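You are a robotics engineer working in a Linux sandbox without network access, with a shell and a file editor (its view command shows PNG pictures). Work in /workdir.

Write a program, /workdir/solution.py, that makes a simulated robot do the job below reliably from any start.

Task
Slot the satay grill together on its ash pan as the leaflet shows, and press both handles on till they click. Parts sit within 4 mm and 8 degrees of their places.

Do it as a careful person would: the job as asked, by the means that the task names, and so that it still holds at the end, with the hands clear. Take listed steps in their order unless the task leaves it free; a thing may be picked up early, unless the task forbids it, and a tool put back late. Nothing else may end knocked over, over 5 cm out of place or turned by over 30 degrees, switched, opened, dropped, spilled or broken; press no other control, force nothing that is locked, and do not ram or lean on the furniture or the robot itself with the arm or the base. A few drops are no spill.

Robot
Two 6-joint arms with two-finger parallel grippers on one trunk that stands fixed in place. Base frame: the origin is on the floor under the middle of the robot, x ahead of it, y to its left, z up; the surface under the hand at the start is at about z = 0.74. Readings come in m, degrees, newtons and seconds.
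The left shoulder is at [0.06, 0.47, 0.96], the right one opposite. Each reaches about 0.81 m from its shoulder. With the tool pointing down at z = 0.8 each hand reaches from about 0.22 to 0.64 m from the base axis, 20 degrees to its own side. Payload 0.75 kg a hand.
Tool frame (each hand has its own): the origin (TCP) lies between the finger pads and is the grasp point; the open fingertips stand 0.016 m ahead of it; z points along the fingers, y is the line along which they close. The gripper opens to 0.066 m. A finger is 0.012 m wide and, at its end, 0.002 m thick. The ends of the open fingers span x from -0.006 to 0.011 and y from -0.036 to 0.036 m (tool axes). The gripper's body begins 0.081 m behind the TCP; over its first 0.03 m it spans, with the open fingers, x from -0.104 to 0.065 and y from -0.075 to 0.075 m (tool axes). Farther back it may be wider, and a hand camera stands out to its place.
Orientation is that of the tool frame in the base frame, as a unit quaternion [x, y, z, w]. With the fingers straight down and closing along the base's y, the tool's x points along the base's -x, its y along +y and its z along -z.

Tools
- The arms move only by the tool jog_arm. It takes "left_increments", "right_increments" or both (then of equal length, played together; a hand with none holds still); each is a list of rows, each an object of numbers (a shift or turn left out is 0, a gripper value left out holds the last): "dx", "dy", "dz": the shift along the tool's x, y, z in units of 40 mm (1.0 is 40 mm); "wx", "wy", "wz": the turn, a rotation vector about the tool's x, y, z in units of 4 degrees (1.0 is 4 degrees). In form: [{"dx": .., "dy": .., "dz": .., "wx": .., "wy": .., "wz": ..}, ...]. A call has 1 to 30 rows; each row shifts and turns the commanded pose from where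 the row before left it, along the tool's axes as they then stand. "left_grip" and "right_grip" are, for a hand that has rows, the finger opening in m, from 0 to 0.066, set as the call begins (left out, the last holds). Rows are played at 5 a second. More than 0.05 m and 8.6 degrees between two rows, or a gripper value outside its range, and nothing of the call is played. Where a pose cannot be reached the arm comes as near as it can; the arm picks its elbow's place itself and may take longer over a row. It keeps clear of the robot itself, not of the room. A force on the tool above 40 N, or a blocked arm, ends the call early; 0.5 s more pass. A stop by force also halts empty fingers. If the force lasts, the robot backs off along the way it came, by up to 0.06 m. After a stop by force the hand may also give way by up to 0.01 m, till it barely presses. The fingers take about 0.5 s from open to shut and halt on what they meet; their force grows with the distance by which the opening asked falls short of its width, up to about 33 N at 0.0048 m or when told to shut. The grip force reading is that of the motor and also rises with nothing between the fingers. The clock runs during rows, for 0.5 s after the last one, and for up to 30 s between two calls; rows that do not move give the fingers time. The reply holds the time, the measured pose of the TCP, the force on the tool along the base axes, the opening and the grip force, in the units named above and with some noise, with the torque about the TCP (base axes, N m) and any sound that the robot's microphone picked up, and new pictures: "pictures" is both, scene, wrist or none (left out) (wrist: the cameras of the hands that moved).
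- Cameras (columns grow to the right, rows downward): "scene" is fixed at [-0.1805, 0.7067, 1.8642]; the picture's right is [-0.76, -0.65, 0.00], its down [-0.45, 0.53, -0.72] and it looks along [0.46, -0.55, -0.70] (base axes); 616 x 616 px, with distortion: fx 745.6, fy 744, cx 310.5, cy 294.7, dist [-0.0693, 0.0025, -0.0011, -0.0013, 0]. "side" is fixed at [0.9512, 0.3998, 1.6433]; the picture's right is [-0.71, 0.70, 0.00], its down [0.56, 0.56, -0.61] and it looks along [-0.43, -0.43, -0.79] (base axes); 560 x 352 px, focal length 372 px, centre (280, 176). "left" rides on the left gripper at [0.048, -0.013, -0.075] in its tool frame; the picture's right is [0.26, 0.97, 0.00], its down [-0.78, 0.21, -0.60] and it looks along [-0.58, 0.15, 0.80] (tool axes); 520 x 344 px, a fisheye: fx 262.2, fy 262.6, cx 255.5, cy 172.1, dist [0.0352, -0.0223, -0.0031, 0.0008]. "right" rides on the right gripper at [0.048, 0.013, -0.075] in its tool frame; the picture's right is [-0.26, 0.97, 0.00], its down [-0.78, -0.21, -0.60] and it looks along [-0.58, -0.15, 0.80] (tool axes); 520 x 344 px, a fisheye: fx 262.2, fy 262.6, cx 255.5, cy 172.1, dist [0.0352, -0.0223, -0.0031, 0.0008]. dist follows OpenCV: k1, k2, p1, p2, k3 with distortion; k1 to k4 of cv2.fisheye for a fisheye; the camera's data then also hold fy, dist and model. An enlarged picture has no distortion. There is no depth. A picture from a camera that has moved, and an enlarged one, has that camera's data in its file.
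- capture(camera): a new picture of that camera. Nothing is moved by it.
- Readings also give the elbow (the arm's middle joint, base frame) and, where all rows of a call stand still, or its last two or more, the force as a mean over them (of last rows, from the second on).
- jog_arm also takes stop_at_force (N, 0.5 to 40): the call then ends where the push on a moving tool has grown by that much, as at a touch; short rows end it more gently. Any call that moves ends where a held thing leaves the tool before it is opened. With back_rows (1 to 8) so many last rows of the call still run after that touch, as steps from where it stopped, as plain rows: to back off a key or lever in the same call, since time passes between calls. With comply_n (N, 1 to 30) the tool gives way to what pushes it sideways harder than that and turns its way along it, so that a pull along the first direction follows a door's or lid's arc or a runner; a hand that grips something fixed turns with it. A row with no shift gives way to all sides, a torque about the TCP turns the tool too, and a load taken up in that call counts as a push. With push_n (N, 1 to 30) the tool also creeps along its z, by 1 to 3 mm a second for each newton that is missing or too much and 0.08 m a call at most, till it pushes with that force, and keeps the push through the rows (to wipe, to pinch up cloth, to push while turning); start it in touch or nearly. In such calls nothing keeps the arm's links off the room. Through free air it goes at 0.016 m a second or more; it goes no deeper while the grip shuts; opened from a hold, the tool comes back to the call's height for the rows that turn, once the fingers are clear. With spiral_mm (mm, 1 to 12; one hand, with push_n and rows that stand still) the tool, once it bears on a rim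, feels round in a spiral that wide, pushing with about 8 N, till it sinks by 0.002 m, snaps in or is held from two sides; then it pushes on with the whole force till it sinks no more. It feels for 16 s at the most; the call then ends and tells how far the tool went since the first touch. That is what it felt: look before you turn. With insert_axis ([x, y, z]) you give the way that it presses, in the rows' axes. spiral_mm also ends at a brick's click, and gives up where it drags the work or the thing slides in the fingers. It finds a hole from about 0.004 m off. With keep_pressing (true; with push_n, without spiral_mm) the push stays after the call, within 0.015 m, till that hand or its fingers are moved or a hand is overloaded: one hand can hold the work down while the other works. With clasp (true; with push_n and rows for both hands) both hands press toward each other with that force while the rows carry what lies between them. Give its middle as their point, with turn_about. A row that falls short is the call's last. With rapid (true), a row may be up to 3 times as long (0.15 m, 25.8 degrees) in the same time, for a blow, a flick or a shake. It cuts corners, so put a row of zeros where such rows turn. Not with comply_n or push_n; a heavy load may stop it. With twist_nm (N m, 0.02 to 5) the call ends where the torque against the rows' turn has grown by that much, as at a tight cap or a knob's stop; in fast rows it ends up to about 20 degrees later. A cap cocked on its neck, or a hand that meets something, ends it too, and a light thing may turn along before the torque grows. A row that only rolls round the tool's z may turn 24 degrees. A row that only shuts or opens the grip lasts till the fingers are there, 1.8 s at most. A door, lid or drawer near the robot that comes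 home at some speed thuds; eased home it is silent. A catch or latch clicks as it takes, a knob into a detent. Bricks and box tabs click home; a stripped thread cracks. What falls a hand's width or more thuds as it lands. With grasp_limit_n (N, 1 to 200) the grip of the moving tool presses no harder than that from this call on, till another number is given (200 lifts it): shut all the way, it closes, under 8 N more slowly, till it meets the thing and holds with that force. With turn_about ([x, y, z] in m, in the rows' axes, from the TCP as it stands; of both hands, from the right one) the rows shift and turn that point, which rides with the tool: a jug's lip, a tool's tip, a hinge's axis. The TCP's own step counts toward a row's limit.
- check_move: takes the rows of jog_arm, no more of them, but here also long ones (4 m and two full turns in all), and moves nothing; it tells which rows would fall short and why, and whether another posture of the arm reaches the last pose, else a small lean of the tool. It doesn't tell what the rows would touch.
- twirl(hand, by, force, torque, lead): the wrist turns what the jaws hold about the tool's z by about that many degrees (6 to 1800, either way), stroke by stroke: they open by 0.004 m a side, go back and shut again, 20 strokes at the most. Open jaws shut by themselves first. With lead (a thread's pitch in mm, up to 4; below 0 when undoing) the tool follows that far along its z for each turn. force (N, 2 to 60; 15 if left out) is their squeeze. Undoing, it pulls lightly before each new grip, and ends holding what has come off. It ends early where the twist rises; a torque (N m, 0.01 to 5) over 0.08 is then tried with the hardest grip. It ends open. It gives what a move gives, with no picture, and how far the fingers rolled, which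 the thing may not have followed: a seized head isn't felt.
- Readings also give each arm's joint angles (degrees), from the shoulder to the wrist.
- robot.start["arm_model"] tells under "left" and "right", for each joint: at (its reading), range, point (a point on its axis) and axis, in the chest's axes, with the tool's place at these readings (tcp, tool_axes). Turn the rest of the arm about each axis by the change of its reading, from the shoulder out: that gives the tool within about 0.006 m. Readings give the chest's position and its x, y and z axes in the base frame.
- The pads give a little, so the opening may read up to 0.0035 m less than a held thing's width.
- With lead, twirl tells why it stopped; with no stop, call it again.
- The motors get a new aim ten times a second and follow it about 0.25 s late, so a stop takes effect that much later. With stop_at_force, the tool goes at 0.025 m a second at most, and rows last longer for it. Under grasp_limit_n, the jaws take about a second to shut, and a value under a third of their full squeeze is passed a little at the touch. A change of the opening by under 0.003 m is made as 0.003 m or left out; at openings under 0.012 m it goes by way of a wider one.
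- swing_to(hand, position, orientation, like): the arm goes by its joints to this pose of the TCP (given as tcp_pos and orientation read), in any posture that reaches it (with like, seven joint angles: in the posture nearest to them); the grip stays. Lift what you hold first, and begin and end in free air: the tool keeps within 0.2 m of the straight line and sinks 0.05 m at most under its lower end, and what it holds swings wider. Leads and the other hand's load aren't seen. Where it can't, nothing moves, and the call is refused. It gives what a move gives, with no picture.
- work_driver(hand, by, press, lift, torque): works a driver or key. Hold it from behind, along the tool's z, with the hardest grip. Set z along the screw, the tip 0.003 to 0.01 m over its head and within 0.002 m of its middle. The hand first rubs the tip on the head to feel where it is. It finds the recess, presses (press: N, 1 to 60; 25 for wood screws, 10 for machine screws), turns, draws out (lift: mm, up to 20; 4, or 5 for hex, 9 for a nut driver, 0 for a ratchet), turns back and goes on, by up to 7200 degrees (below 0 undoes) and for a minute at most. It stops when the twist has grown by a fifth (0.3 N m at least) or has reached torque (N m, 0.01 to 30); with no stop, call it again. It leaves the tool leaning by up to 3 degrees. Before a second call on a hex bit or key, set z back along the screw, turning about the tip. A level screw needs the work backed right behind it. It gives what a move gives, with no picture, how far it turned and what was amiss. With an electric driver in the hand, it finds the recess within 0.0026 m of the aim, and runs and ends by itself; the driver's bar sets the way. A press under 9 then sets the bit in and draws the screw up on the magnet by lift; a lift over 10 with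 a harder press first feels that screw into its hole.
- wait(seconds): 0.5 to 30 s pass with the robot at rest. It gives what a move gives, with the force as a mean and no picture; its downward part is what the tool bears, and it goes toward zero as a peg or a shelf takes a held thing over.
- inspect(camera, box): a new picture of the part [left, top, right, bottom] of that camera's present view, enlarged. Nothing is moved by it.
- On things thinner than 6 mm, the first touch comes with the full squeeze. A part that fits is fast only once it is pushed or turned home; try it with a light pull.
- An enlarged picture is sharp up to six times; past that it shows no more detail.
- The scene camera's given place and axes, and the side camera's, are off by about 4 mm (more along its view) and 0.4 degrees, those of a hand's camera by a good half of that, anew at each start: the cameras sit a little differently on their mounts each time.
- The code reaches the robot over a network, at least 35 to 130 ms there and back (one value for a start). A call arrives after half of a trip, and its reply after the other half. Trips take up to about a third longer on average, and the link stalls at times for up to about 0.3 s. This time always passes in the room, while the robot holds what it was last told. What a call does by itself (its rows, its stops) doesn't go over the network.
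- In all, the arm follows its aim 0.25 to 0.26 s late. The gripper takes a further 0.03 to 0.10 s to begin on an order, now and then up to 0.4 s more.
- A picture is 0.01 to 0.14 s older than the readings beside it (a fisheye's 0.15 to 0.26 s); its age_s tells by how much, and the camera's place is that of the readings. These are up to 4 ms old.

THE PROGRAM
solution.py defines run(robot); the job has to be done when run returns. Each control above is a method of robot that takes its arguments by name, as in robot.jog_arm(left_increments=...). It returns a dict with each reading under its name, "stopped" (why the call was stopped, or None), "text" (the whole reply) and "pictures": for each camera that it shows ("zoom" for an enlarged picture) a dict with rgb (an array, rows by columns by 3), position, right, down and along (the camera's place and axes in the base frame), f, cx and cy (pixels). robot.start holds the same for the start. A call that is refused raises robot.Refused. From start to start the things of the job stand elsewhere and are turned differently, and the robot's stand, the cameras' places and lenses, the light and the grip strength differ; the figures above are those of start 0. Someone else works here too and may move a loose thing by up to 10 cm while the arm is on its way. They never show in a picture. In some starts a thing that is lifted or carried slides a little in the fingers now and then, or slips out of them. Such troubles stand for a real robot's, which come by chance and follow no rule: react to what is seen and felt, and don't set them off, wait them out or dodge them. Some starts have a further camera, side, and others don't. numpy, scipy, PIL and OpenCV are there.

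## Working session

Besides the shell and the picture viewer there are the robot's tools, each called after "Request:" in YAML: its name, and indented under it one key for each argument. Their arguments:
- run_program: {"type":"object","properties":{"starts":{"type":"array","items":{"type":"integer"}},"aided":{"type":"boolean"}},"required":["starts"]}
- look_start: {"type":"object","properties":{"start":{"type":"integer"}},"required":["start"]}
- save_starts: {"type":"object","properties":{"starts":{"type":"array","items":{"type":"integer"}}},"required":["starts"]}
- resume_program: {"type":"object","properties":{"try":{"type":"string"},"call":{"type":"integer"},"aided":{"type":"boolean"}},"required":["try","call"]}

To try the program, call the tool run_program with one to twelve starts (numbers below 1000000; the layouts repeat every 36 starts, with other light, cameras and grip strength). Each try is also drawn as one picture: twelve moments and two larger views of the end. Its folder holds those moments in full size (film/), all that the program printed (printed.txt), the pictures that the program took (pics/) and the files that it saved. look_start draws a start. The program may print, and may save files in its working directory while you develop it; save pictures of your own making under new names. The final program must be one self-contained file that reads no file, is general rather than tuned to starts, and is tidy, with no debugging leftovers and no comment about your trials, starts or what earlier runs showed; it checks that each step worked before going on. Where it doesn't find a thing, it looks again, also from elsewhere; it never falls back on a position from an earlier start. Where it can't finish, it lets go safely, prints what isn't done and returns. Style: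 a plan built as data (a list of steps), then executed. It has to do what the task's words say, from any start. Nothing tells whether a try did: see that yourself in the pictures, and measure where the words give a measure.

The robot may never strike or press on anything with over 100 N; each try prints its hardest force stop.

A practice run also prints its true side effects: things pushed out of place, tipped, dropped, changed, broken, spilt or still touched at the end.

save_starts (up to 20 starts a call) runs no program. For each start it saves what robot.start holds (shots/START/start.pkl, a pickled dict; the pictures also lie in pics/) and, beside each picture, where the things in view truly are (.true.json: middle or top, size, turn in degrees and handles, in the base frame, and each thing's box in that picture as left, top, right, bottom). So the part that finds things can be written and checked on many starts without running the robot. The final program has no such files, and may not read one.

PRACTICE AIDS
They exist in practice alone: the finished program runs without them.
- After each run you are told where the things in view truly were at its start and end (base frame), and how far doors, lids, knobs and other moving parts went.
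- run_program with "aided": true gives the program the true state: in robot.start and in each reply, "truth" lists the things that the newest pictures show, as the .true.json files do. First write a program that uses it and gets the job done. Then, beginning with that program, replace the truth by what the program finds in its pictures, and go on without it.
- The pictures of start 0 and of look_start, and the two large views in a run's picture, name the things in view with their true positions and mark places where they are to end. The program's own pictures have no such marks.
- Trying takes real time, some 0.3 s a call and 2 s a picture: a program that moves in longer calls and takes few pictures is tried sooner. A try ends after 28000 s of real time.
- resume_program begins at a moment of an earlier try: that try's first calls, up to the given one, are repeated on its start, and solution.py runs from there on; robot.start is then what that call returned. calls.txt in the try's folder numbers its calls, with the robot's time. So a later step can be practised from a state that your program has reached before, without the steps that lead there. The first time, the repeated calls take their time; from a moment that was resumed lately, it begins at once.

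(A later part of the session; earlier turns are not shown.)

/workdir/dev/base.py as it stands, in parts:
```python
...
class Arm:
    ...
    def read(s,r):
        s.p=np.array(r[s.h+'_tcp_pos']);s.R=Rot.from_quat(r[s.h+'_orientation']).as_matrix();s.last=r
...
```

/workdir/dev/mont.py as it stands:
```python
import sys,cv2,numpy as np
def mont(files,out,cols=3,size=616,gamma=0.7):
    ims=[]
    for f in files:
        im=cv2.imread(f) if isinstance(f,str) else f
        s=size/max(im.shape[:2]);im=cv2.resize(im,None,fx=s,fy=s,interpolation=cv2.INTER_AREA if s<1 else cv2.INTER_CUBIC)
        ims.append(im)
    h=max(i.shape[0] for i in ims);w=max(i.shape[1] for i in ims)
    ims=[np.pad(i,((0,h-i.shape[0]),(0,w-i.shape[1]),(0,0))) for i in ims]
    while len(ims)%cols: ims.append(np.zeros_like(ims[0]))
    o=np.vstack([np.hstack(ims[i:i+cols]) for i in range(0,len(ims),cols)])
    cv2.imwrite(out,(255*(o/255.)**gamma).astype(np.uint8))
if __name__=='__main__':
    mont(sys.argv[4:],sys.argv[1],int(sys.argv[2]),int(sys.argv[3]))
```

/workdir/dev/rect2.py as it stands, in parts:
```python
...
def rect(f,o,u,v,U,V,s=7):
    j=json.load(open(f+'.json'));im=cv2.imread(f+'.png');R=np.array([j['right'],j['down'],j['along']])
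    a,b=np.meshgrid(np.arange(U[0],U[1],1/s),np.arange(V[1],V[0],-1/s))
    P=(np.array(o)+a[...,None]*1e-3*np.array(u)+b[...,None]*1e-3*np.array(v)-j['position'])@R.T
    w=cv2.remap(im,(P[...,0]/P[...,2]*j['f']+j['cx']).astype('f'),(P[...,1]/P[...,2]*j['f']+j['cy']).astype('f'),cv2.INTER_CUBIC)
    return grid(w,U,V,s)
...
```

```bash
cd /workdir; mkdir -p src
cat > src/10_base.py <<'EOF'
"""Slots the satay grill together on its ash pan and presses the handles on.

The program keeps a small solid model of the work place. It fits that model's edges to the
pictures, which tells where the parts and the hands truly are, and steers by the result.
Lengths are in metres and angles in degrees, except that shapes are drawn in millimetres
and that small turns (rotation vectors) are in radians.
"""
import itertools
from collections import namedtuple

import cv2
import numpy as np
from scipy.linalg import block_diag
from scipy.spatial.transform import Rotation

cv2.setNumThreads(1)
MM, DEG = 1e-3, np.pi / 180
X, Y, Z = np.eye(3)
HANDS = ("left", "right")


class Trouble(Exception):
    """A step did not work out."""


# ------------------------------------------------------------------------------ poses

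def turn(axis, degrees):
    return cv2.Rodrigues(np.asarray(axis, float) * (degrees * DEG))[0]


def pose(place=(0, 0, 0), axes=None):
    T = np.eye(4)
    T[:3, 3] = place
    if axes is not None:
        T[:3, :3] = axes
    return T


def turned(axis, degrees):
    return pose(axes=turn(axis, degrees))


def inverse(T):
    return pose(-T[:3, :3].T @ T[:3, 3], T[:3, :3].T)


def apply(T, points):
    return np.asarray(points) @ T[:3, :3].T + T[:3, 3]


def shifted(T, shift):
    return pose(T[:3, 3] + shift, T[:3, :3])


def twist(v):
    """The pose of a small motion: a shift followed by a rotation vector."""
    return pose(v[:3], cv2.Rodrigues(np.array(v[3:], float))[0])


def untwist(T):
    return np.r_[T[:3, 3], Rotation.from_matrix(T[:3, :3]).as_rotvec()]


def blend(A, B, share):
    return A @ twist(untwist(inverse(A) @ B) * share)


def gap(A, B):
    """Distance and angle between two poses."""
    v = untwist(inverse(A) @ B)
    return np.linalg.norm(v[:3]), np.linalg.norm(v[3:]) / DEG


def unit(v):
    return v / np.maximum(np.linalg.norm(v, axis=-1, keepdims=True), 1e-12)


def spread(millimetres, degrees):
    """Covariance of a pose that is known to so many millimetres and degrees."""
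    return np.diag(np.r_[np.ones(3) * millimetres * MM, np.ones(3) * degrees * DEG] ** 2)


def carried(covariance, T):
    """The covariance of a pose, told for a frame that is fixed to it at T."""
    A = block_diag(T[:3, :3].T, T[:3, :3].T)
    A[:3, 3:] = T[:3, :3].T @ np.cross(np.eye(3), T[:3, 3]).T
    return A @ covariance @ A.T


EOF
cat > src/20_shapes.py <<'EOF'
# ----------------------------------------------------------------------------- shapes

# Usual colour of each material, and how far its brightness and its hue stray (log units).
MATERIALS = {
    "unknown": ((150, 145, 130), 1.0, 0.4), "table": ((205, 172, 150), 0.2, 0.06),
    "board": ((190, 165, 115), 0.25, 0.07), "wood": ((130, 82, 48), 0.25, 0.1),
    "steel": ((80, 83, 87), 0.35, 0.15), "black": ((62, 58, 54), 0.35, 0.18),
    "bright": ((165, 160, 150), 0.5, 0.18), "blue": ((85, 120, 145), 0.3, 0.18),
    "robot": ((42, 41, 39), 0.4, 0.12),
}
FACES = np.array([[0, 1, 3, 2], [4, 6, 7, 5], [0, 4, 5, 1], [2, 3, 7, 6], [0, 2, 6, 4], [1, 5, 7, 3]])
EDGES = [(i, j, *sorted(set(FACES[i]) & set(FACES[j])))
         for i, j in itertools.combinations(range(6), 2) if i // 2 != j // 2]


class Shape:
    """A solid made of convex six-sided pieces, with points strung along its outer edges."""

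    def __init__(self, **pieces):
        self.material = np.array([list(MATERIALS).index(m) for m, ps in pieces.items() for _ in ps])
        self.corners = np.array([p for ps in pieces.values() for p in ps], float) * MM
        quads = self.corners[:, FACES]
        normal = unit(np.cross(quads[:, :, 2] - quads[:, :, 0], quads[:, :, 3] - quads[:, :, 1]))
        outward = quads.mean(2) - self.corners.mean(1)[:, None]
        self.normal = normal * np.sign((normal * outward).sum(-1))[..., None]
        self.offset = (self.normal * quads.mean(2)).sum(-1)
        self.low, self.high = self.corners.min((0, 1)), self.corners.max((0, 1))
        self.box = np.array(list(itertools.product(*zip(self.low, self.high))))
        runs = [run for k in range(len(self.corners)) for edge in EDGES for run in self._runs(k, *edge)]
        self.point, self.step, self.sides, self.piece, self.index, self.room = map(np.concatenate, zip(*runs))
        self.edge = np.repeat(np.arange(len(runs)), [len(run[0]) for run in runs])

    def _runs(self, k, i, j, a, b):
        """The stretches of one edge of piece k that no neighbouring piece covers."""
        a, b, sides = self.corners[k, a], self.corners[k, b], self.normal[k, [i, j]]
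        count = int(np.clip(np.linalg.norm(b - a) / MM, 1, 200)) | 1
        points = a + np.outer(np.arange(count) + 0.5, b - a) / count
        same = self.material == self.material[k]
        free = np.ones(count, bool)
        for n, m in (sides, sides[::-1]):
            probe = points + 0.1 * MM * n - 0.2 * MM * unit(m - n * (m @ n))
            free &= self.outside(probe)[:, same].min(1) > 0
        for start, end in np.flatnonzero(np.diff(np.r_[0, free, 0])).reshape(-1, 2):
            n = end - start
            index = np.arange(n) - n // 2
            yield (points[start:end], np.tile((b - a) / count, (n, 1)), np.tile(sides, (n, 1, 1)),
                   np.full(n, k), index, n / 2 - np.abs(index))

    def outside(self, points):
        """About how far each point lies outside of each piece."""
        heights = points @ self.normal.transpose(1, 2, 0) - self.offset.T[:, None]
        return heights.max(0)

    def cast(self, origin, rays):
        """Distance at which each ray meets the solid (inf if never), and the face it meets."""
        distance, face = np.full(len(rays), np.inf), np.zeros(len(rays), int)
        with np.errstate(divide="ignore", invalid="ignore"):
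            a, b = (self.low - origin)[:, None] / rays.T, (self.high - origin)[:, None] / rays.T
            near = np.flatnonzero(np.maximum(np.minimum(a, b).max(0), 0) <= np.maximum(a, b).min(0))
            slope = rays[near].astype("f") @ self.normal.transpose(1, 2, 0).astype("f")
            reach = (self.offset - self.normal @ origin).T[:, None].astype("f") / slope
        entry = np.where(slope < 0, reach, -np.inf)
        first = entry.max(0)
        first[(first > np.where(slope >= 0, reach, np.inf).min(0)) | (first < 0)] = np.inf
        piece, rows = first.argmin(1), np.arange(len(near))
        distance[near], face[near] = first[rows, piece], piece * 6 + entry[:, rows, piece].argmax(0)
        return distance, face


def block(xs, ys, zs):
    return list(itertools.product(sorted(xs), sorted(ys), sorted(zs)))


def about(middle, width):
    return middle - width / 2, middle + width / 2


def notch(middle, width, edge, floor, flare, flare_depth):
    """Outline of a slot with a flared mouth that is cut from the height edge to the height floor."""
    a, b = about(middle, width)
    throat = edge + np.sign(floor - edge) * flare_depth
    return [(a - flare, edge), (a, throat), (a, floor), (b, floor), (b, throat), (b + flare, edge)]


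def sheet(bottom, top):
    """A plate in the x-z plane, between two outlines of (x, z) points."""
    stops = sorted({x for x, _ in bottom + top})
    return [[(x, y, np.interp(x, *zip(*outline))) for x in (a + 1e-6, b - 1e-6)
             for y in about(0, 3) for outline in (bottom, top)] for a, b in zip(stops, stops[1:])]


def loft(*sections):
    """Pieces between four-cornered sections."""
    return [list(a) + list(b) for a, b in zip(sections, sections[1:])]


# Each part has its origin in the middle of its underside and is gripped across its y axis.
SIGNS = (-1, 1)
SLOT_X, CHANNEL_Y, BAR_PITCH = 47.0, 100.0, 36.0
PAN_FLOOR, SLOT_FLOOR, SIDE_SLOT, NOTCH_FLOOR, HANDLE_SLOT = 4.0, 42.0, 20.0, 63.0, 16.0
CROSS_FOOT = [(-62.5, 2.5), (-60, 0), (60, 0), (62.5, 2.5)]


def cross_plate(height, middle):
    slots = [notch(s * SLOT_X, 4.2, height, SLOT_FLOOR, 2, 3) for s in SIGNS]
    return sheet(CROSS_FOOT, [(-62.5, height)] + slots[0] + middle + slots[1] + [(62.5, height)])


SHAPES = {
    "end plate": Shape(black=cross_plate(76, [(-18, 76), (-18, 101), (-16, 104), (16, 104), (18, 101), (18, 76)])),
    "dividing plate": Shape(bright=cross_plate(62, [])),
    "side plate": Shape(blue=sheet(
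        [(-116, 0)] + [p for k in (-1, 0, 1) for p in notch(k * CHANNEL_Y, 4.2, 0, SIDE_SLOT, 2, 3)] + [(116, 0)],
        [(-116, 68)] + [p for k in range(-2, 3) for p in notch(k * BAR_PITCH, 9.2, 68, NOTCH_FLOOR, 2, 3)]
        + [(116, 68)])),
    "grate": Shape(steel=[block(about(0, 94), about(0, 88), (24, 27)), block(about(0, 26), about(0, 4), (27, 47))]
                   + [block(about(0, 94), (s * 41, s * 44), (0, 24)) for s in SIGNS]),
    "bar": Shape(bright=[block(about(0, 124), about(0, 8), (0, 8))]),
    "handle": Shape(wood=[block(about(0, 60), about(0, 22), (0, 24))]),
}
PAN = Shape(steel=[block(about(0, 132), about(0, 244), (0, PAN_FLOOR))]
            + [block((s * 63.5, s * 66), about(0, 244), (PAN_FLOOR, 14)) for s in SIGNS]
            + [block(about(0, 127), (s * 119.5, s * 122), (PAN_FLOOR, 14)) for s in SIGNS]
            + [[(x, k * CHANNEL_Y + s * y, z) for x in about(0, 70) for y, top in rib for z in (PAN_FLOOR, top)]
               for k in (-1, 0, 1) for s in SIGNS for rib in (((2.1, 17), (4.1, 20)), ((4.1, 20), (6.1, 20)))])

# The kitting board, from the middle of its top: the pan's nest and the racks of the plates.
NEST = (15, 0)
RACKS = [("end plate", -70, 205, 0), ("dividing plate", -70, 275, 0), ("end plate", -70, 345, 0),
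         ("side plate", 52, 290, 90), ("side plate", 112, 290, 90)]
BOARD = Shape(
    board=[block(about(0, 320), about(0, 860), (-10, 0))],
    wood=[block(about(x, 70), (y + s * 2.1, y + s * 8.1), (0, 16)) for _, x, y, yaw in RACKS if not yaw for s in SIGNS]
    + [block((x + s * 2.1, x + s * 8.1), about(y + t * 50, 30), (0, 16))
       for _, x, y, yaw in RACKS if yaw for s in SIGNS for t in SIGNS]
    + [block((NEST[0] + s * a, NEST[0] + s * 72.5), (t * b, t * c), (0, 6))
       for s in SIGNS for t in SIGNS for a, b, c in ((66.5, 104, 122.5), (48, 122.5, 128.5))])

FINGER = [[(1.4, -0.3, 10.5), (1.4, 1.2, 10.5), (8.7, 0.0, 12.9), (8.7, 1.6, 12.9)],
          [(-17.1, 4.7, -41.7), (-17.1, 23.6, -41.7), (20.0, 4.9, -41.7), (19.6, 23.6, -41.7)],
          [(-19.3, 5.2, -48), (-19.3, 24.5, -48), (28.0, 5.2, -48), (28.0, 24.5, -48)],
          [(-22.9, 6.2, -58), (-22.9, 26.0, -58), (28.5, 6.2, -58), (28.5, 26.0, -58)],
          [(-22.0, 6.5, -64), (-22.0, 27.0, -64), (21.0, 6.5, -64), (21.0, 27.0, -64)],
          [(-20.0, 7.0, -82), (-20.0, 27.0, -82), (21.0, 7.0, -82), (21.0, 27.0, -82)]]
FINGERS = {s: Shape(robot=np.array(loft(*FINGER)) * (1, s, 1)) for s in SIGNS}


EOF
cat > src/30_vision.py <<'EOF'
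# ----------------------------------------------------------------------------- seeing

class Frame:
    """A thing, hand or camera: its pose on its parent, and how unsure that is (None: sure)."""

    def __init__(self, local, parent=None, shape=None, doubt=None, kind=None, traced=True):
        self.local, self.parent, self.shape, self.doubt, self.kind = local, parent, shape, doubt, kind
        self.traced = traced
        self.seen, self.match = 0, 0.0

    @property
    def pose(self):
        return self.local if self.parent is None else self.parent.pose @ self.local

    def lineage(self):
        return [self] + ([] if self.parent is None else self.parent.lineage())

    def attach(self, parent):
        self.local = self.pose if parent is None else inverse(parent.pose) @ self.pose
        self.parent = parent


def tint(rgb):
    """Log brightness and two log hues; steps in them don't depend on exposure or colour cast."""
    return np.log(np.asarray(rgb, "f") + 6) @ np.array([[1 / 3, 1, -0.5], [1 / 3, 0, 1], [1 / 3, -1, -0.5]], "f")


TINTS = tint([m[0] for m in MATERIALS.values()])
STRAYS = np.array([(m[1], m[2], m[2] / 2) for m in MATERIALS.values()])
Hits = namedtuple("Hits", "distance body face material normal")
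Traces = namedtuple("Traces", "body edge point slope pixel across scale step stray weight")


class View:
    """A picture with its lens and the frame of its camera."""

    def __init__(self, picture, frame):
        self.rgb, self.frame = np.asarray(picture["rgb"], "f"), frame
        self.focal = np.array([picture["f"], picture.get("fy", picture["f"])])
        self.centre = np.array([picture["cx"], picture["cy"]])
        self.dist = np.array(picture.get("dist", np.zeros(5)), float)
        self.fisheye = picture.get("model") == "fisheye"
        self.size = np.array(self.rgb.shape[1::-1])

    def project(self, points):
        """Pixels of points in the base frame; those outside the lens's field land far away."""
        x, y, z = np.moveaxis(apply(inverse(self.frame.pose), points), -1, 0)
        k, r = self.dist, np.hypot(x, y) + 1e-12
        angle = np.arctan2(r, z)
        if self.fisheye:
            grow = angle * np.polyval([*k[::-1], 1], angle ** 2) / r
            u, v = x * grow, y * grow
        else:
            x, y = x / np.maximum(z, 1e-6), y / np.maximum(z, 1e-6)
            r2 = x * x + y * y
            grow = np.polyval([k[4], k[1], k[0], 1], r2)
            u = x * grow + 2 * k[2] * x * y + k[3] * (r2 + 2 * x * x)
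            v = y * grow + 2 * k[3] * x * y + k[2] * (r2 + 2 * y * y)
        return np.where((angle < 1.04)[..., None], np.stack([u, v], -1) * self.focal + self.centre, -1e4)

    def rays(self, pixels):
        lens = np.array([[self.focal[0], 0, self.centre[0]], [0, self.focal[1], self.centre[1]], [0, 0, 1]])
        undo = cv2.fisheye.undistortPoints if self.fisheye else cv2.undistortPoints
        flat = undo(np.array(pixels, float).reshape(-1, 1, 2), lens, self.dist).reshape(-1, 2)
        return unit(np.c_[flat, np.ones(len(flat))]) @ self.frame.pose[:3, :3].T

    def shows(self, pixels, margin=0):
        return np.all((pixels >= margin) & (pixels <= self.size - 1 - margin), -1)

    def colours(self, pixels):
        return cv2.remap(self.rgb, pixels.astype("f"), None, cv2.INTER_LINEAR, borderMode=cv2.BORDER_REPLICATE)


def cast(bodies, origin, rays):
    """What each ray meets first."""
    n = len(rays)
    hits = Hits(np.full(n, np.inf), np.full(n, -1), np.zeros(n, int), np.zeros(n, int), np.tile(Z, (n, 1)))
    for k, body in enumerate(bodies):
        T = body.pose
        distance, face = body.shape.cast((origin - T[:3, 3]) @ T[:3, :3], rays @ T[:3, :3])
        new = np.flatnonzero(distance < hits.distance)
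        hits.distance[new], hits.body[new], hits.face[new] = distance[new], k, face[new]
        hits.material[new] = body.shape.material[face[new] // 6]
        hits.normal[new] = body.shape.normal.reshape(-1, 3)[face[new]] @ T[:3, :3].T
    return hits


def outline(view, body, spacing):
    """Points on the edges of a body that face the camera, about spacing pixels apart."""
    shape, T, eye = body.shape, body.pose, view.frame.pose[:3, 3]
    facing = np.einsum("nij,nj->ni", shape.sides, apply(inverse(T), eye) - shape.point) > 0
    k = np.flatnonzero(facing.any(1))
    point = apply(T, shape.point[k])
    pixel = view.project(point)
    along = view.project(point + shape.step[k] @ T[:3, :3].T) - pixel
    pitch = np.linalg.norm(along, axis=1) + 1e-6
    keep = view.shows(pixel, 5) & (shape.index[k] % np.ceil(spacing / pitch) == 0) & (shape.room[k] * pitch > 1.8)
    return shape.edge[k[keep]], point[keep], pixel[keep], unit(along[keep])[:, ::-1] * (1, -1)


def trace(view, bodies, wanted, spacing=7):
    """The model's edges that should show in a view, with the step in colour to expect at each."""
    eye = view.frame.pose[:3, 3]
    outlines = [outline(view, body, spacing) for body in wanted]
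    body = np.repeat([bodies.index(b) for b in wanted], [len(o[0]) for o in outlines])
    if not len(body):
        return None
    edge, point, pixel, across = map(np.concatenate, zip(*outlines))
    probes = pixel[:, None] + across[:, None] * np.array([-3, -0.8, 0.8, 3])[:, None]
    hits = Hits(*(a.reshape(len(body), 4, *a.shape[1:]) for a in cast(bodies, eye, view.rays(probes))))
    distance = np.linalg.norm(point - eye, axis=1)
    scale = view.focal[0] / distance
    ahead = (distance[:, None] - hits.distance[:, 1:3]) / (1.5 * MM + 4 / scale)[:, None]
    own = hits.body[:, 1:3] == body[:, None]
    visible = (own & (ahead > -4)).any(1) & (ahead < np.where(own, 2, 1)).all(1)
    shade = np.interp(hits.normal[..., 2], [-1, 0, 1], [-0.8, -0.4, 0])
    tints = TINTS[hits.material] + shade[..., None] * X
    step = tints[:, 2] - tints[:, 1]
    stray = np.hypot(STRAYS[hits.material[:, 1]], STRAYS[hits.material[:, 2]])
    crease = hits.material[:, 1] == hits.material[:, 2]
    stray[crease] *= 0.7
    strength = np.linalg.norm(step, axis=1)
    clutter = np.linalg.norm(tints[:, [0, 3]] - tints[:, 1:3], axis=2).max(1)
    weight = np.where(crease, 0.4, 1.0) * np.where(clutter > 0.1, 0.4, 1.0)
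    keep = visible & (strength > 0.15) & (clutter < 0.7 * strength)
    slope = np.stack([((view.project(point + 1e-5 * a) - pixel) * across).sum(1) / 1e-5 for a in (X, Y, Z)], 1)
    traces = Traces(body, edge + 1000 * body, point, slope, pixel, across, scale, step, stray, weight)
    return Traces(*(a[keep] for a in traces)) if keep.any() else None


def search(view, traces, reach, count=5):
    """For each traced point, the likeliest edges in the picture across it: offsets and merits."""
    offsets = np.arange(-int(reach.max()) - 3, int(reach.max()) + 4)
    line = traces.pixel[:, None] + traces.across[:, None] * offsets[:, None]
    along = traces.across[:, None, ::-1] * (1, -1)
    profile = sum(view.colours(line + t * along) for t in (-1.3, 0, 1.3)) / 3
    slope = np.linalg.norm(profile[:, 2:] - profile[:, :-2], axis=2)
    before, here, after = slope[:, :-2], slope[:, 1:-1], slope[:, 2:]
    place = offsets[2:-2] + 0.5 * (after - before) / np.maximum(2 * here - before - after, 1e-6)
    tints = tint(profile)
    step = tints[:, 4:] - tints[:, :-4]
    expected = 0.9 * traces.step[:, None]
    misfit = ((step - expected) ** 2 / (traces.stray[:, None] ** 2 + (0.2 * expected) ** 2)).sum(2)
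    size = np.linalg.norm(step, axis=2) / np.maximum(0.12, 0.3 * np.linalg.norm(expected, axis=2))
    merit = np.exp(-0.3 * misfit) * size ** 4 / (1 + size ** 4) * here ** 2 / (here ** 2 + 36)
    merit *= (here > before) & (here >= after) & (np.abs(place) <= reach[:, None]) & view.shows(line[:, 2:-2], 2)
    best = np.argsort(-merit, 1)[:, :count]
    merit = np.take_along_axis(merit, best, 1)
    return np.where(merit > 0, np.take_along_axis(place, best, 1), 0), merit


class Evidence:
    """Edges found near the model's in some views, and how these shift as the free frames move."""

    def __init__(self, views, bodies, free, covariance, wanted):
        self.bodies, columns = bodies, []
        for number, view in enumerate(views):
            riders = view.frame.lineage()
            signs = np.array([[int(f in b.lineage()) - int(f in riders) for f in free] for b in bodies])
            moving = [b for b, s in zip(bodies, signs) if b in wanted and s.any()]
            traces = trace(view, bodies, moving) if moving else None
            if traces is None:
                continue
            J = np.hstack([signs[traces.body, k, None] * np.c_[
                traces.slope @ T[:3, :3], np.cross(traces.point - T[:3, 3], traces.slope) @ T[:3, :3]]
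                for k, T in enumerate(f.pose for f in free)])
            noise = np.hypot(0.45, 0.2 * MM * traces.scale)
            reach = np.minimum(3 * np.sqrt(((J @ covariance) * J).sum(1)) + 2 + 3 * noise, 70)
            _, group, size = np.unique(traces.edge, return_inverse=True, return_counts=True)
            weight = traces.weight / (1 + size[group] / 6)
            columns.append((J, *search(view, traces, reach), noise, weight, traces.body, np.full(len(J), number)))
        if not columns:
            columns = [(np.zeros((0, 6 * len(free))), *np.zeros((2, 0, 5)), *np.zeros((4, 0)))]
        self.J, self.offset, self.merit, self.noise, self.weight, self.body, self.view = \
            map(np.concatenate, zip(*columns))

    def support(self, motion, blur):
        miss = self.offset - (self.J @ motion)[:, None]
        return self.merit * np.exp(-0.5 * miss ** 2 / (2 * self.noise ** 2 + blur ** 2)[:, None])

    def settle(self, motion, centre, information, blurs):
        """Climb from a motion to the nearest best one. Gives its score, it, and its information."""
        for blur in blurs:
            support = 12 * self.support(motion, blur)
            share = support / (1 + support.sum(1, keepdims=True))
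            weight = self.weight / (self.noise ** 2 + blur ** 2)
            total = information + (self.J.T * (weight * share.sum(1))) @ self.J
            motion = np.linalg.solve(total, information @ centre + self.J.T @ (weight * (share * self.offset).sum(1)))
        score = self.weight @ np.log1p(12 * self.support(motion, blurs[-1]).max(1))
        return score - 0.5 * (motion - centre) @ information @ (motion - centre), motion, total

    def agreement(self, motion, chosen):
        """How much edge should show among the chosen points, and the share of it that does."""
        weight = self.weight[chosen]
        found = np.minimum(self.support(motion, 0.5)[chosen].max(1) / 0.25, 1)
        return weight.sum(), float(weight @ found / max(weight.sum(), 1e-6))


def fit(views, bodies, free, wanted=None, guesses=12, rounds=3):
    """Move the free frames, within their doubt, till the edges of the wanted bodies match the views."""
    wanted = [b for b in (bodies if wanted is None else wanted) if b.traced]
    origins = [f.local for f in free]
    prior = block_diag(*(f.doubt for f in free))
    information, covariance = np.linalg.inv(prior), prior
    random = np.random.default_rng(0)
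    for stage in range(rounds):
        evidence = Evidence(views, bodies, free, covariance, wanted)
        centre = np.concatenate([untwist(inverse(f.local) @ T) for f, T in zip(free, origins)])
        sway = np.sqrt(np.median(np.r_[((evidence.J @ covariance) * evidence.J).sum(1), 1]))
        starts = [(np.zeros(len(centre)), min(sway, 12))]
        if stage == 0:
            draws = random.standard_normal((guesses, len(centre))) @ np.linalg.cholesky(prior).T
            starts += [(draw, min(sway / 2, 8)) for draw in draws]
        tries = [evidence.settle(start, centre, information, np.geomspace(max(blur, 1), 0.7, 8))
                 for start, blur in starts]
        score, motion, total = evidence.settle(max(tries, key=lambda t: t[0])[1], centre, information, [0.5, 0, 0])
        for frame, part in zip(free, motion.reshape(-1, 6)):
            frame.local = frame.local @ twist(part)
        posterior = np.linalg.inv(total)
        covariance = 2 * posterior + 0.01 * prior
        if np.abs(evidence.J @ motion).max(initial=0) < 4:
            break
    for k, frame in enumerate(free):
        frame.doubt = posterior[6 * k:6 * k + 6, 6 * k:6 * k + 6]
    for body in wanted:
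        body.seen, body.match = evidence.agreement(motion, evidence.body == bodies.index(body))
    for k, view in enumerate(views):
        view.seen, view.match = evidence.agreement(motion, evidence.view == k)
    return score


def camera_pose(picture):
    axes = np.array([picture["right"], picture["down"], picture["along"]]).T
    return pose(picture["position"], Rotation.from_matrix(axes).as_matrix())


EOF
cat > dev/lib.py <<'EOF'
import os
os.environ['OPENBLAS_NUM_THREADS']='1'
import glob,json,pickle,time,sys
for _f in sorted(glob.glob('/workdir/src/*.py')): exec(compile(open(_f).read(),_f,'exec'))
np.set_printoptions(suppress=True,precision=2,linewidth=170)
from mont import mont
def loadpic(f):
    f=f[:-4] if f.endswith('.png') else f
    j=json.load(open(f+'.json'));j['rgb']=cv2.imread(f+'.png')[:,:,::-1].copy();return j
def overlay(view,bodies,s=2,wanted=None):
    im=cv2.resize(view.rgb[:,:,::-1].astype(np.uint8),None,fx=s,fy=s,interpolation=cv2.INTER_CUBIC)
    t=trace(view,bodies,wanted or [b for b in bodies if b.traced],4)
    if t is None: return im
    o,m=search(view,t,np.full(len(t.body),4.));ok=((np.abs(o)<1.0)&(m>0.15)).any(1)
    for p,k in zip(t.pixel,ok): cv2.circle(im,tuple((((p+.5)*s-.5)*16).astype(int)),int(8*s),(0,255,0) if k else (0,0,255),-1,cv2.LINE_AA,4)
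    return im
def mmdeg(v): return np.r_[v[:3]/MM,v[3:]/DEG]
TABLE_=Shape(table=[block((-215,400),(-560,700),(-30,-10))])
def truth_scene(truth):
    b=[t for t in truth if 'board' in t['name']][0]['centre']
    board=Frame(pose((b[0],b[1],0.75)),shape=BOARD,kind='board')
    B=[board,Frame(pose(),board,TABLE_,traced=False,kind='table'),Frame(pose((0.015,0,0)),board,PAN,kind='pan')]
    for k,x,y,yaw in RACKS: B.append(Frame(pose((x*MM,y*MM,0),turn(Z,yaw)),board,SHAPES[k],kind=k))
    for t in truth:
        k=t['name'].split()[-1]
        if k in('grate','bar','handle') and t['tilt']==0:
            B.append(Frame(pose((*t['centre'][:2],t['foot_top_z'][0]),turn(Z,t['yaw']+(0 if k=='grate' else 90))),None,SHAPES[k],kind=k))
    return B
MOUNT0={'left':pose(np.array([47.67,-12.38,-74.8])*MM,Rotation.from_rotvec([-31.15,-23.98,72.44],degrees=True).as_matrix()),'right':pose(np.array([47.57,12.63,-75.0])*MM,Rotation.from_rotvec([-25.68,-33.37,100.8],degrees=True).as_matrix())}
EOF
cat > dev/t1.py <<'EOF'
from lib import *
run=sys.argv[1]
L=pickle.load(open(f'../runs/{run}/log.pkl','rb'));B=truth_scene(L[0][2]['truth']);ims=[];out=[]
for i,(n,k,d) in enumerate(L):
    if n!='jog_arm' or not d['pictures']: continue
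    h=list(d['pictures'])[0];p=loadpic(f'../runs/{run}/pics/{i:03d}_{h}');z=loadpic(f'../runs/{run}/pics/{i+1:03d}_zoom')
    T0=camera_pose(p)@inverse(MOUNT0[h]);hand=Frame(T0,doubt=spread(6,2.5));cam=Frame(MOUNT0[h],hand)
    F=[Frame(pose((0,s*0.033,0)),hand,FINGERS[s]) for s in SIGNS];v=View(p,cam);t=time.time()
    sc=fit([v],B+F,[hand],B[:8],guesses=40,rounds=4);T1=hand.local;sd=np.sqrt(np.diag(hand.doubt));t=time.time()-t
    if len(out)%12==0: ims.append(overlay(v,B+F))
    hand.doubt=spread(2,0.5);vz=View(z,cam);fit([vz],B+F,[hand],B[:8])
    if len(out)%4==0: print(i,h[0],mmdeg(untwist(inverse(T0)@T1)),f'{sc:.0f} {v.seen:.0f} {v.match:.2f} {vz.match:.2f} {t:.2f}s',mmdeg(sd)[[0,2,3]],mmdeg(untwist(inverse(T1)@hand.local)))
    out.append((i,h,T0,T1,hand.local,v.match,vz.match))
pickle.dump(out,open(f'../runs/{run}/fits.pkl','wb'))
mont(ims[:4],'../v/a.png',2,940,0.9)
EOF
cd dev; python3 t1.py 004_start17
```

```text
Traceback (most recent call last):
  File "/workdir/dev/t1.py", line 6, in <module>
    h=list(d['pictures'])[0];p=loadpic(f'../runs/{run}/pics/{i:03d}_{h}');z=loadpic(f'../runs/{run}/pics/{i+1:03d}_zoom')
                                                                            ~~~~~~~^^^^^^^^^^^^^^^^^^^^^^^^^^^^^^^^^^^^^^
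  File "/workdir/dev/lib.py", line 9, in loadpic
    j=json.load(open(f+'.json'));j['rgb']=cv2.imread(f+'.png')[:,:,::-1].copy();return j
                ~~~~^^^^^^^^^^^
FileNotFoundError: [Errno 2] No such file or directory: '../runs/004_start17/pics/002_zoom.json'
```

View /workdir/v/a.png

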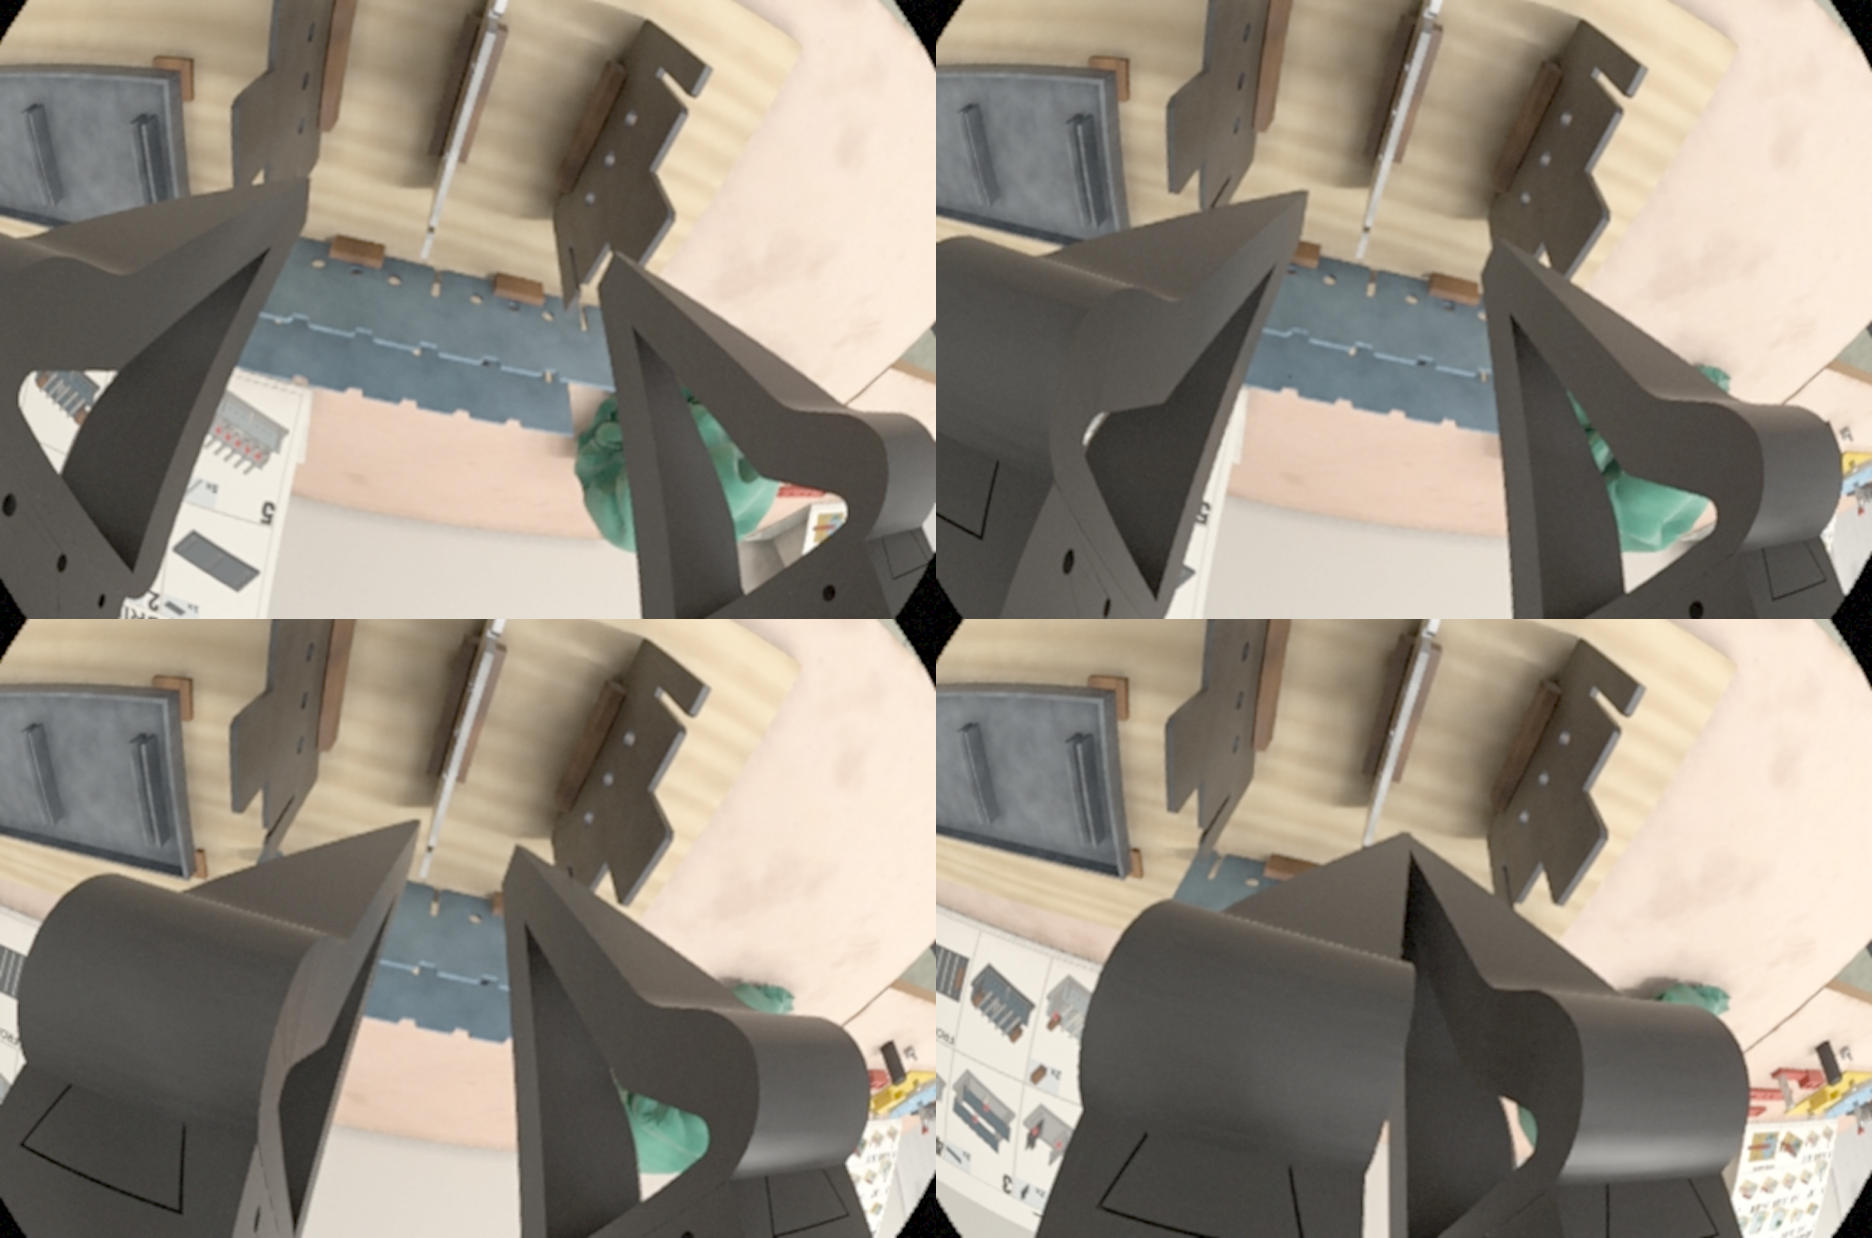

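```bash
cd /workdir/dev; cat >> lib.py <<'EOF'
def loadlog(run):
    """log with file names of the pictures filled in"""
    L=pickle.load(open(f'/workdir/runs/{run}/log.pkl','rb'));F={c:iter(sorted(glob.glob(f'/workdir/runs/{run}/pics/*_{c}.png'),key=lambda f:int(os.path.basename(f).split('_')[0]))) for c in('left','right','scene','side','zoom')}
    for n,k,d in L:
        for c,p in d['pictures'].items(): p['file']=next(F[c])
    return L
EOF
sed -i "s|L=pickle.load(open(f'../runs/{run}/log.pkl','rb'))|L=loadlog(run)|; s|loadpic(f'../runs/{run}/pics/{i:03d}_{h}')|loadpic(d['pictures'][h]['file'])|; s|loadpic(f'../runs/{run}/pics/{i+1:03d}_zoom')|loadpic(L[i+1][2]['pictures']['zoom']['file'])|" t1.py; python3 t1.py 004_start17
```

```text
1 l [-7.29  9.65 13.62 -2.55 -4.89  0.49] 54 65 0.54 0.57 0.05s [0.61 0.4  0.1 ] [ 0.17 -0.99  1.25 -0.07 -0.09 -0.14]
10 l [-3.92 -0.19  0.42 -4.01 -4.11  0.74] 144 159 0.56 0.58 0.06s [0.29 0.21 0.06] [-0.04 -0.09  0.36  0.17  0.08  0.06]
18 l [-3.    2.61  8.52  2.32 -4.86  0.99] 69 82 0.55 0.57 0.05s [0.51 0.45 0.09] [-0.9  -1.05  1.67 -0.17  0.11 -0.07]
26 l [-3.47  5.22  2.3  -5.55 -0.38  1.31] 122 117 0.61 0.64 0.07s [0.35 0.48 0.1 ] [-0.09  0.    0.58  0.15 -0.02 -0.05]
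35 l [-3.77 11.04  6.29  0.86 -2.1   3.89] 162 139 0.65 0.66 0.06s [0.3  0.19 0.06] [ 0.35 -0.9   0.6  -0.07 -0.05 -0.17]
43 l [-3.3   1.67  9.    1.67 -4.98  0.5 ] 68 70 0.60 0.52 0.05s [0.6  0.51 0.11] [ 2.17 -2.15  3.48 -0.52 -0.75 -0.06]
53 l [-0.09  2.67  4.78 -3.34 -2.15  3.06] 137 113 0.73 0.69 0.05s [0.6  0.53 0.07] [-0.56 -0.2  -0.1   0.15  0.17 -0.01]
62 l [ 7.17  9.32  9.99 -5.78  1.79  0.8 ] 167 142 0.70 0.66 0.06s [0.28 0.31 0.05] [-0.14 -0.03 -0.09  0.15  0.13 -0.  ]
71 l [-0.79  4.39 -0.63 -4.3   4.1  -0.69] 140 113 0.73 0.71 0.05s [0.25 0.31 0.14] [-0.11  0.41  1.43  0.21 -0.03 -0.02]
81 r [ 9.49  4.22  6.95 -2.16  0.67  2.69] 85 95 0.54 0.55 0.05s [0.46 0.53 0.15] [ 0.76  0.98 -0.59  0.05  0.11  0.22]
89 r [-7.11 -1.41 -0.11  1.54  0.08  3.43] 68 54 0.77 0.72 0.05s [0.9  0.7  0.14] [-3.25 -1.78  2.52 -0.24  0.31 -0.54]
98 r [ 2.48  0.86  0.48 -2.6   0.35  1.7 ] 118 123 0.58 0.55 0.06s [0.48 0.58 0.1 ] [ 0.19 -1.13 -0.75 -0.08  0.17 -0.07]
107 r [ 1.57 -1.5   0.94 -2.76  1.05  0.66] 94 76 0.74 0.63 0.05s [0.48 0.78 0.13] [ 0.25 -0.23 -0.21  0.04  0.12  0.03]
115 r [ 5.6   4.46  2.9  -2.08 -1.13  2.49] 98 94 0.58 0.58 0.05s [0.38 0.38 0.11] [ 0.21  0.81  0.87  0.09 -0.03  0.27]
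123 r [ 0.04  1.16 -2.74 -1.21 -2.98  1.42] 81 82 0.58 0.55 0.04s [0.46 0.54 0.19] [-1.74  0.61  0.84  0.27  0.12  0.1 ]
132 r [ 8.73 -0.69  5.87 -2.24  1.83  2.22] 129 119 0.64 0.61 0.05s [0.62 0.97 0.11] [-0.79  0.66 -0.66  0.32  0.23  0.01]
141 r [ 1.47  4.18 -0.57 -2.3  -1.91  1.08] 89 96 0.54 0.51 0.05s [0.38 0.58 0.15] [-0.84 -2.09  1.63 -0.23 -0.08 -0.06]
151 r [-7.73 11.21  4.19  0.34 -2.35  2.67] 71 77 0.57 0.48 0.05s [0.77 0.37 0.1 ] [-1.55  1.69  1.5   0.38  0.02  0.35]
```

View /workdir/v/a.png

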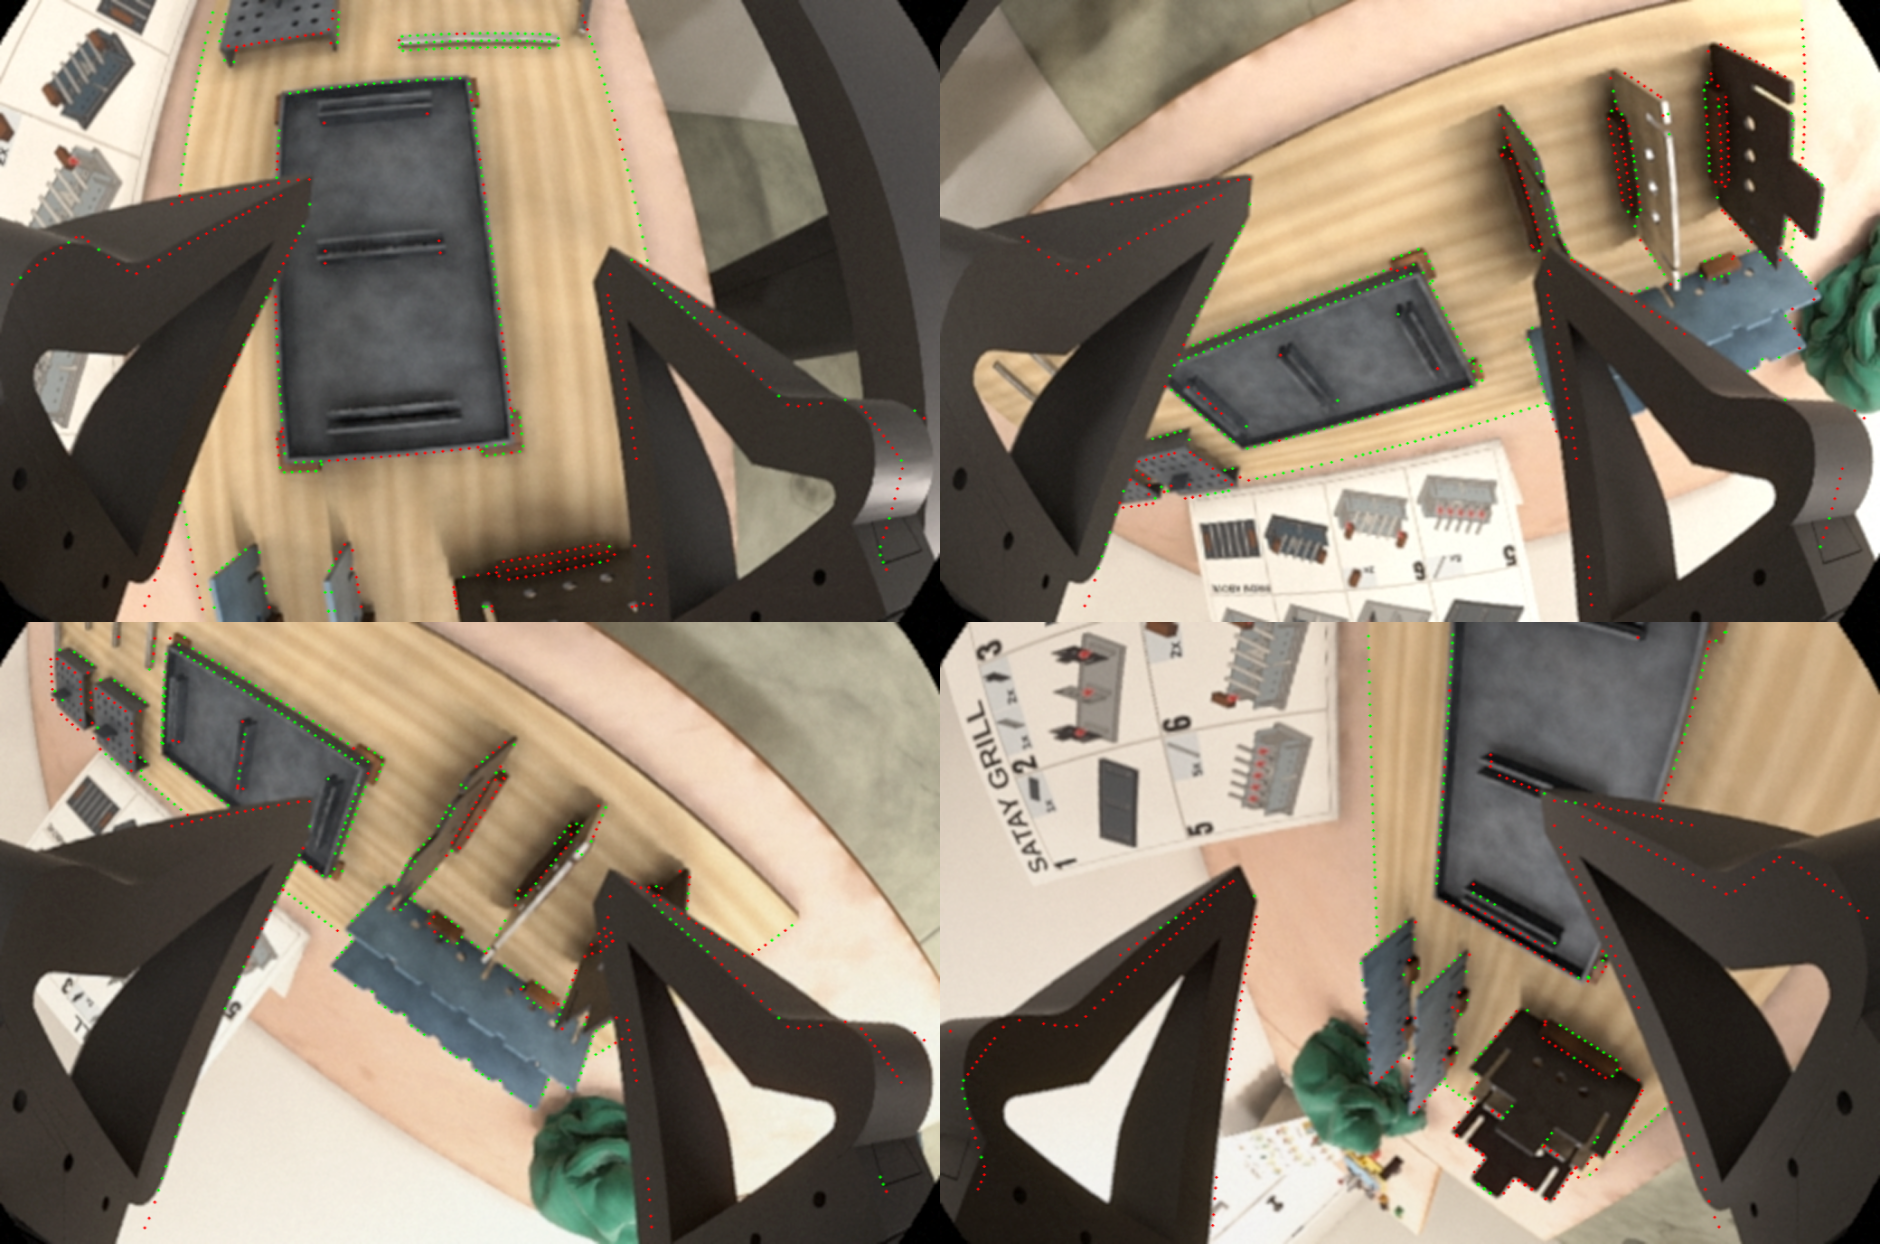

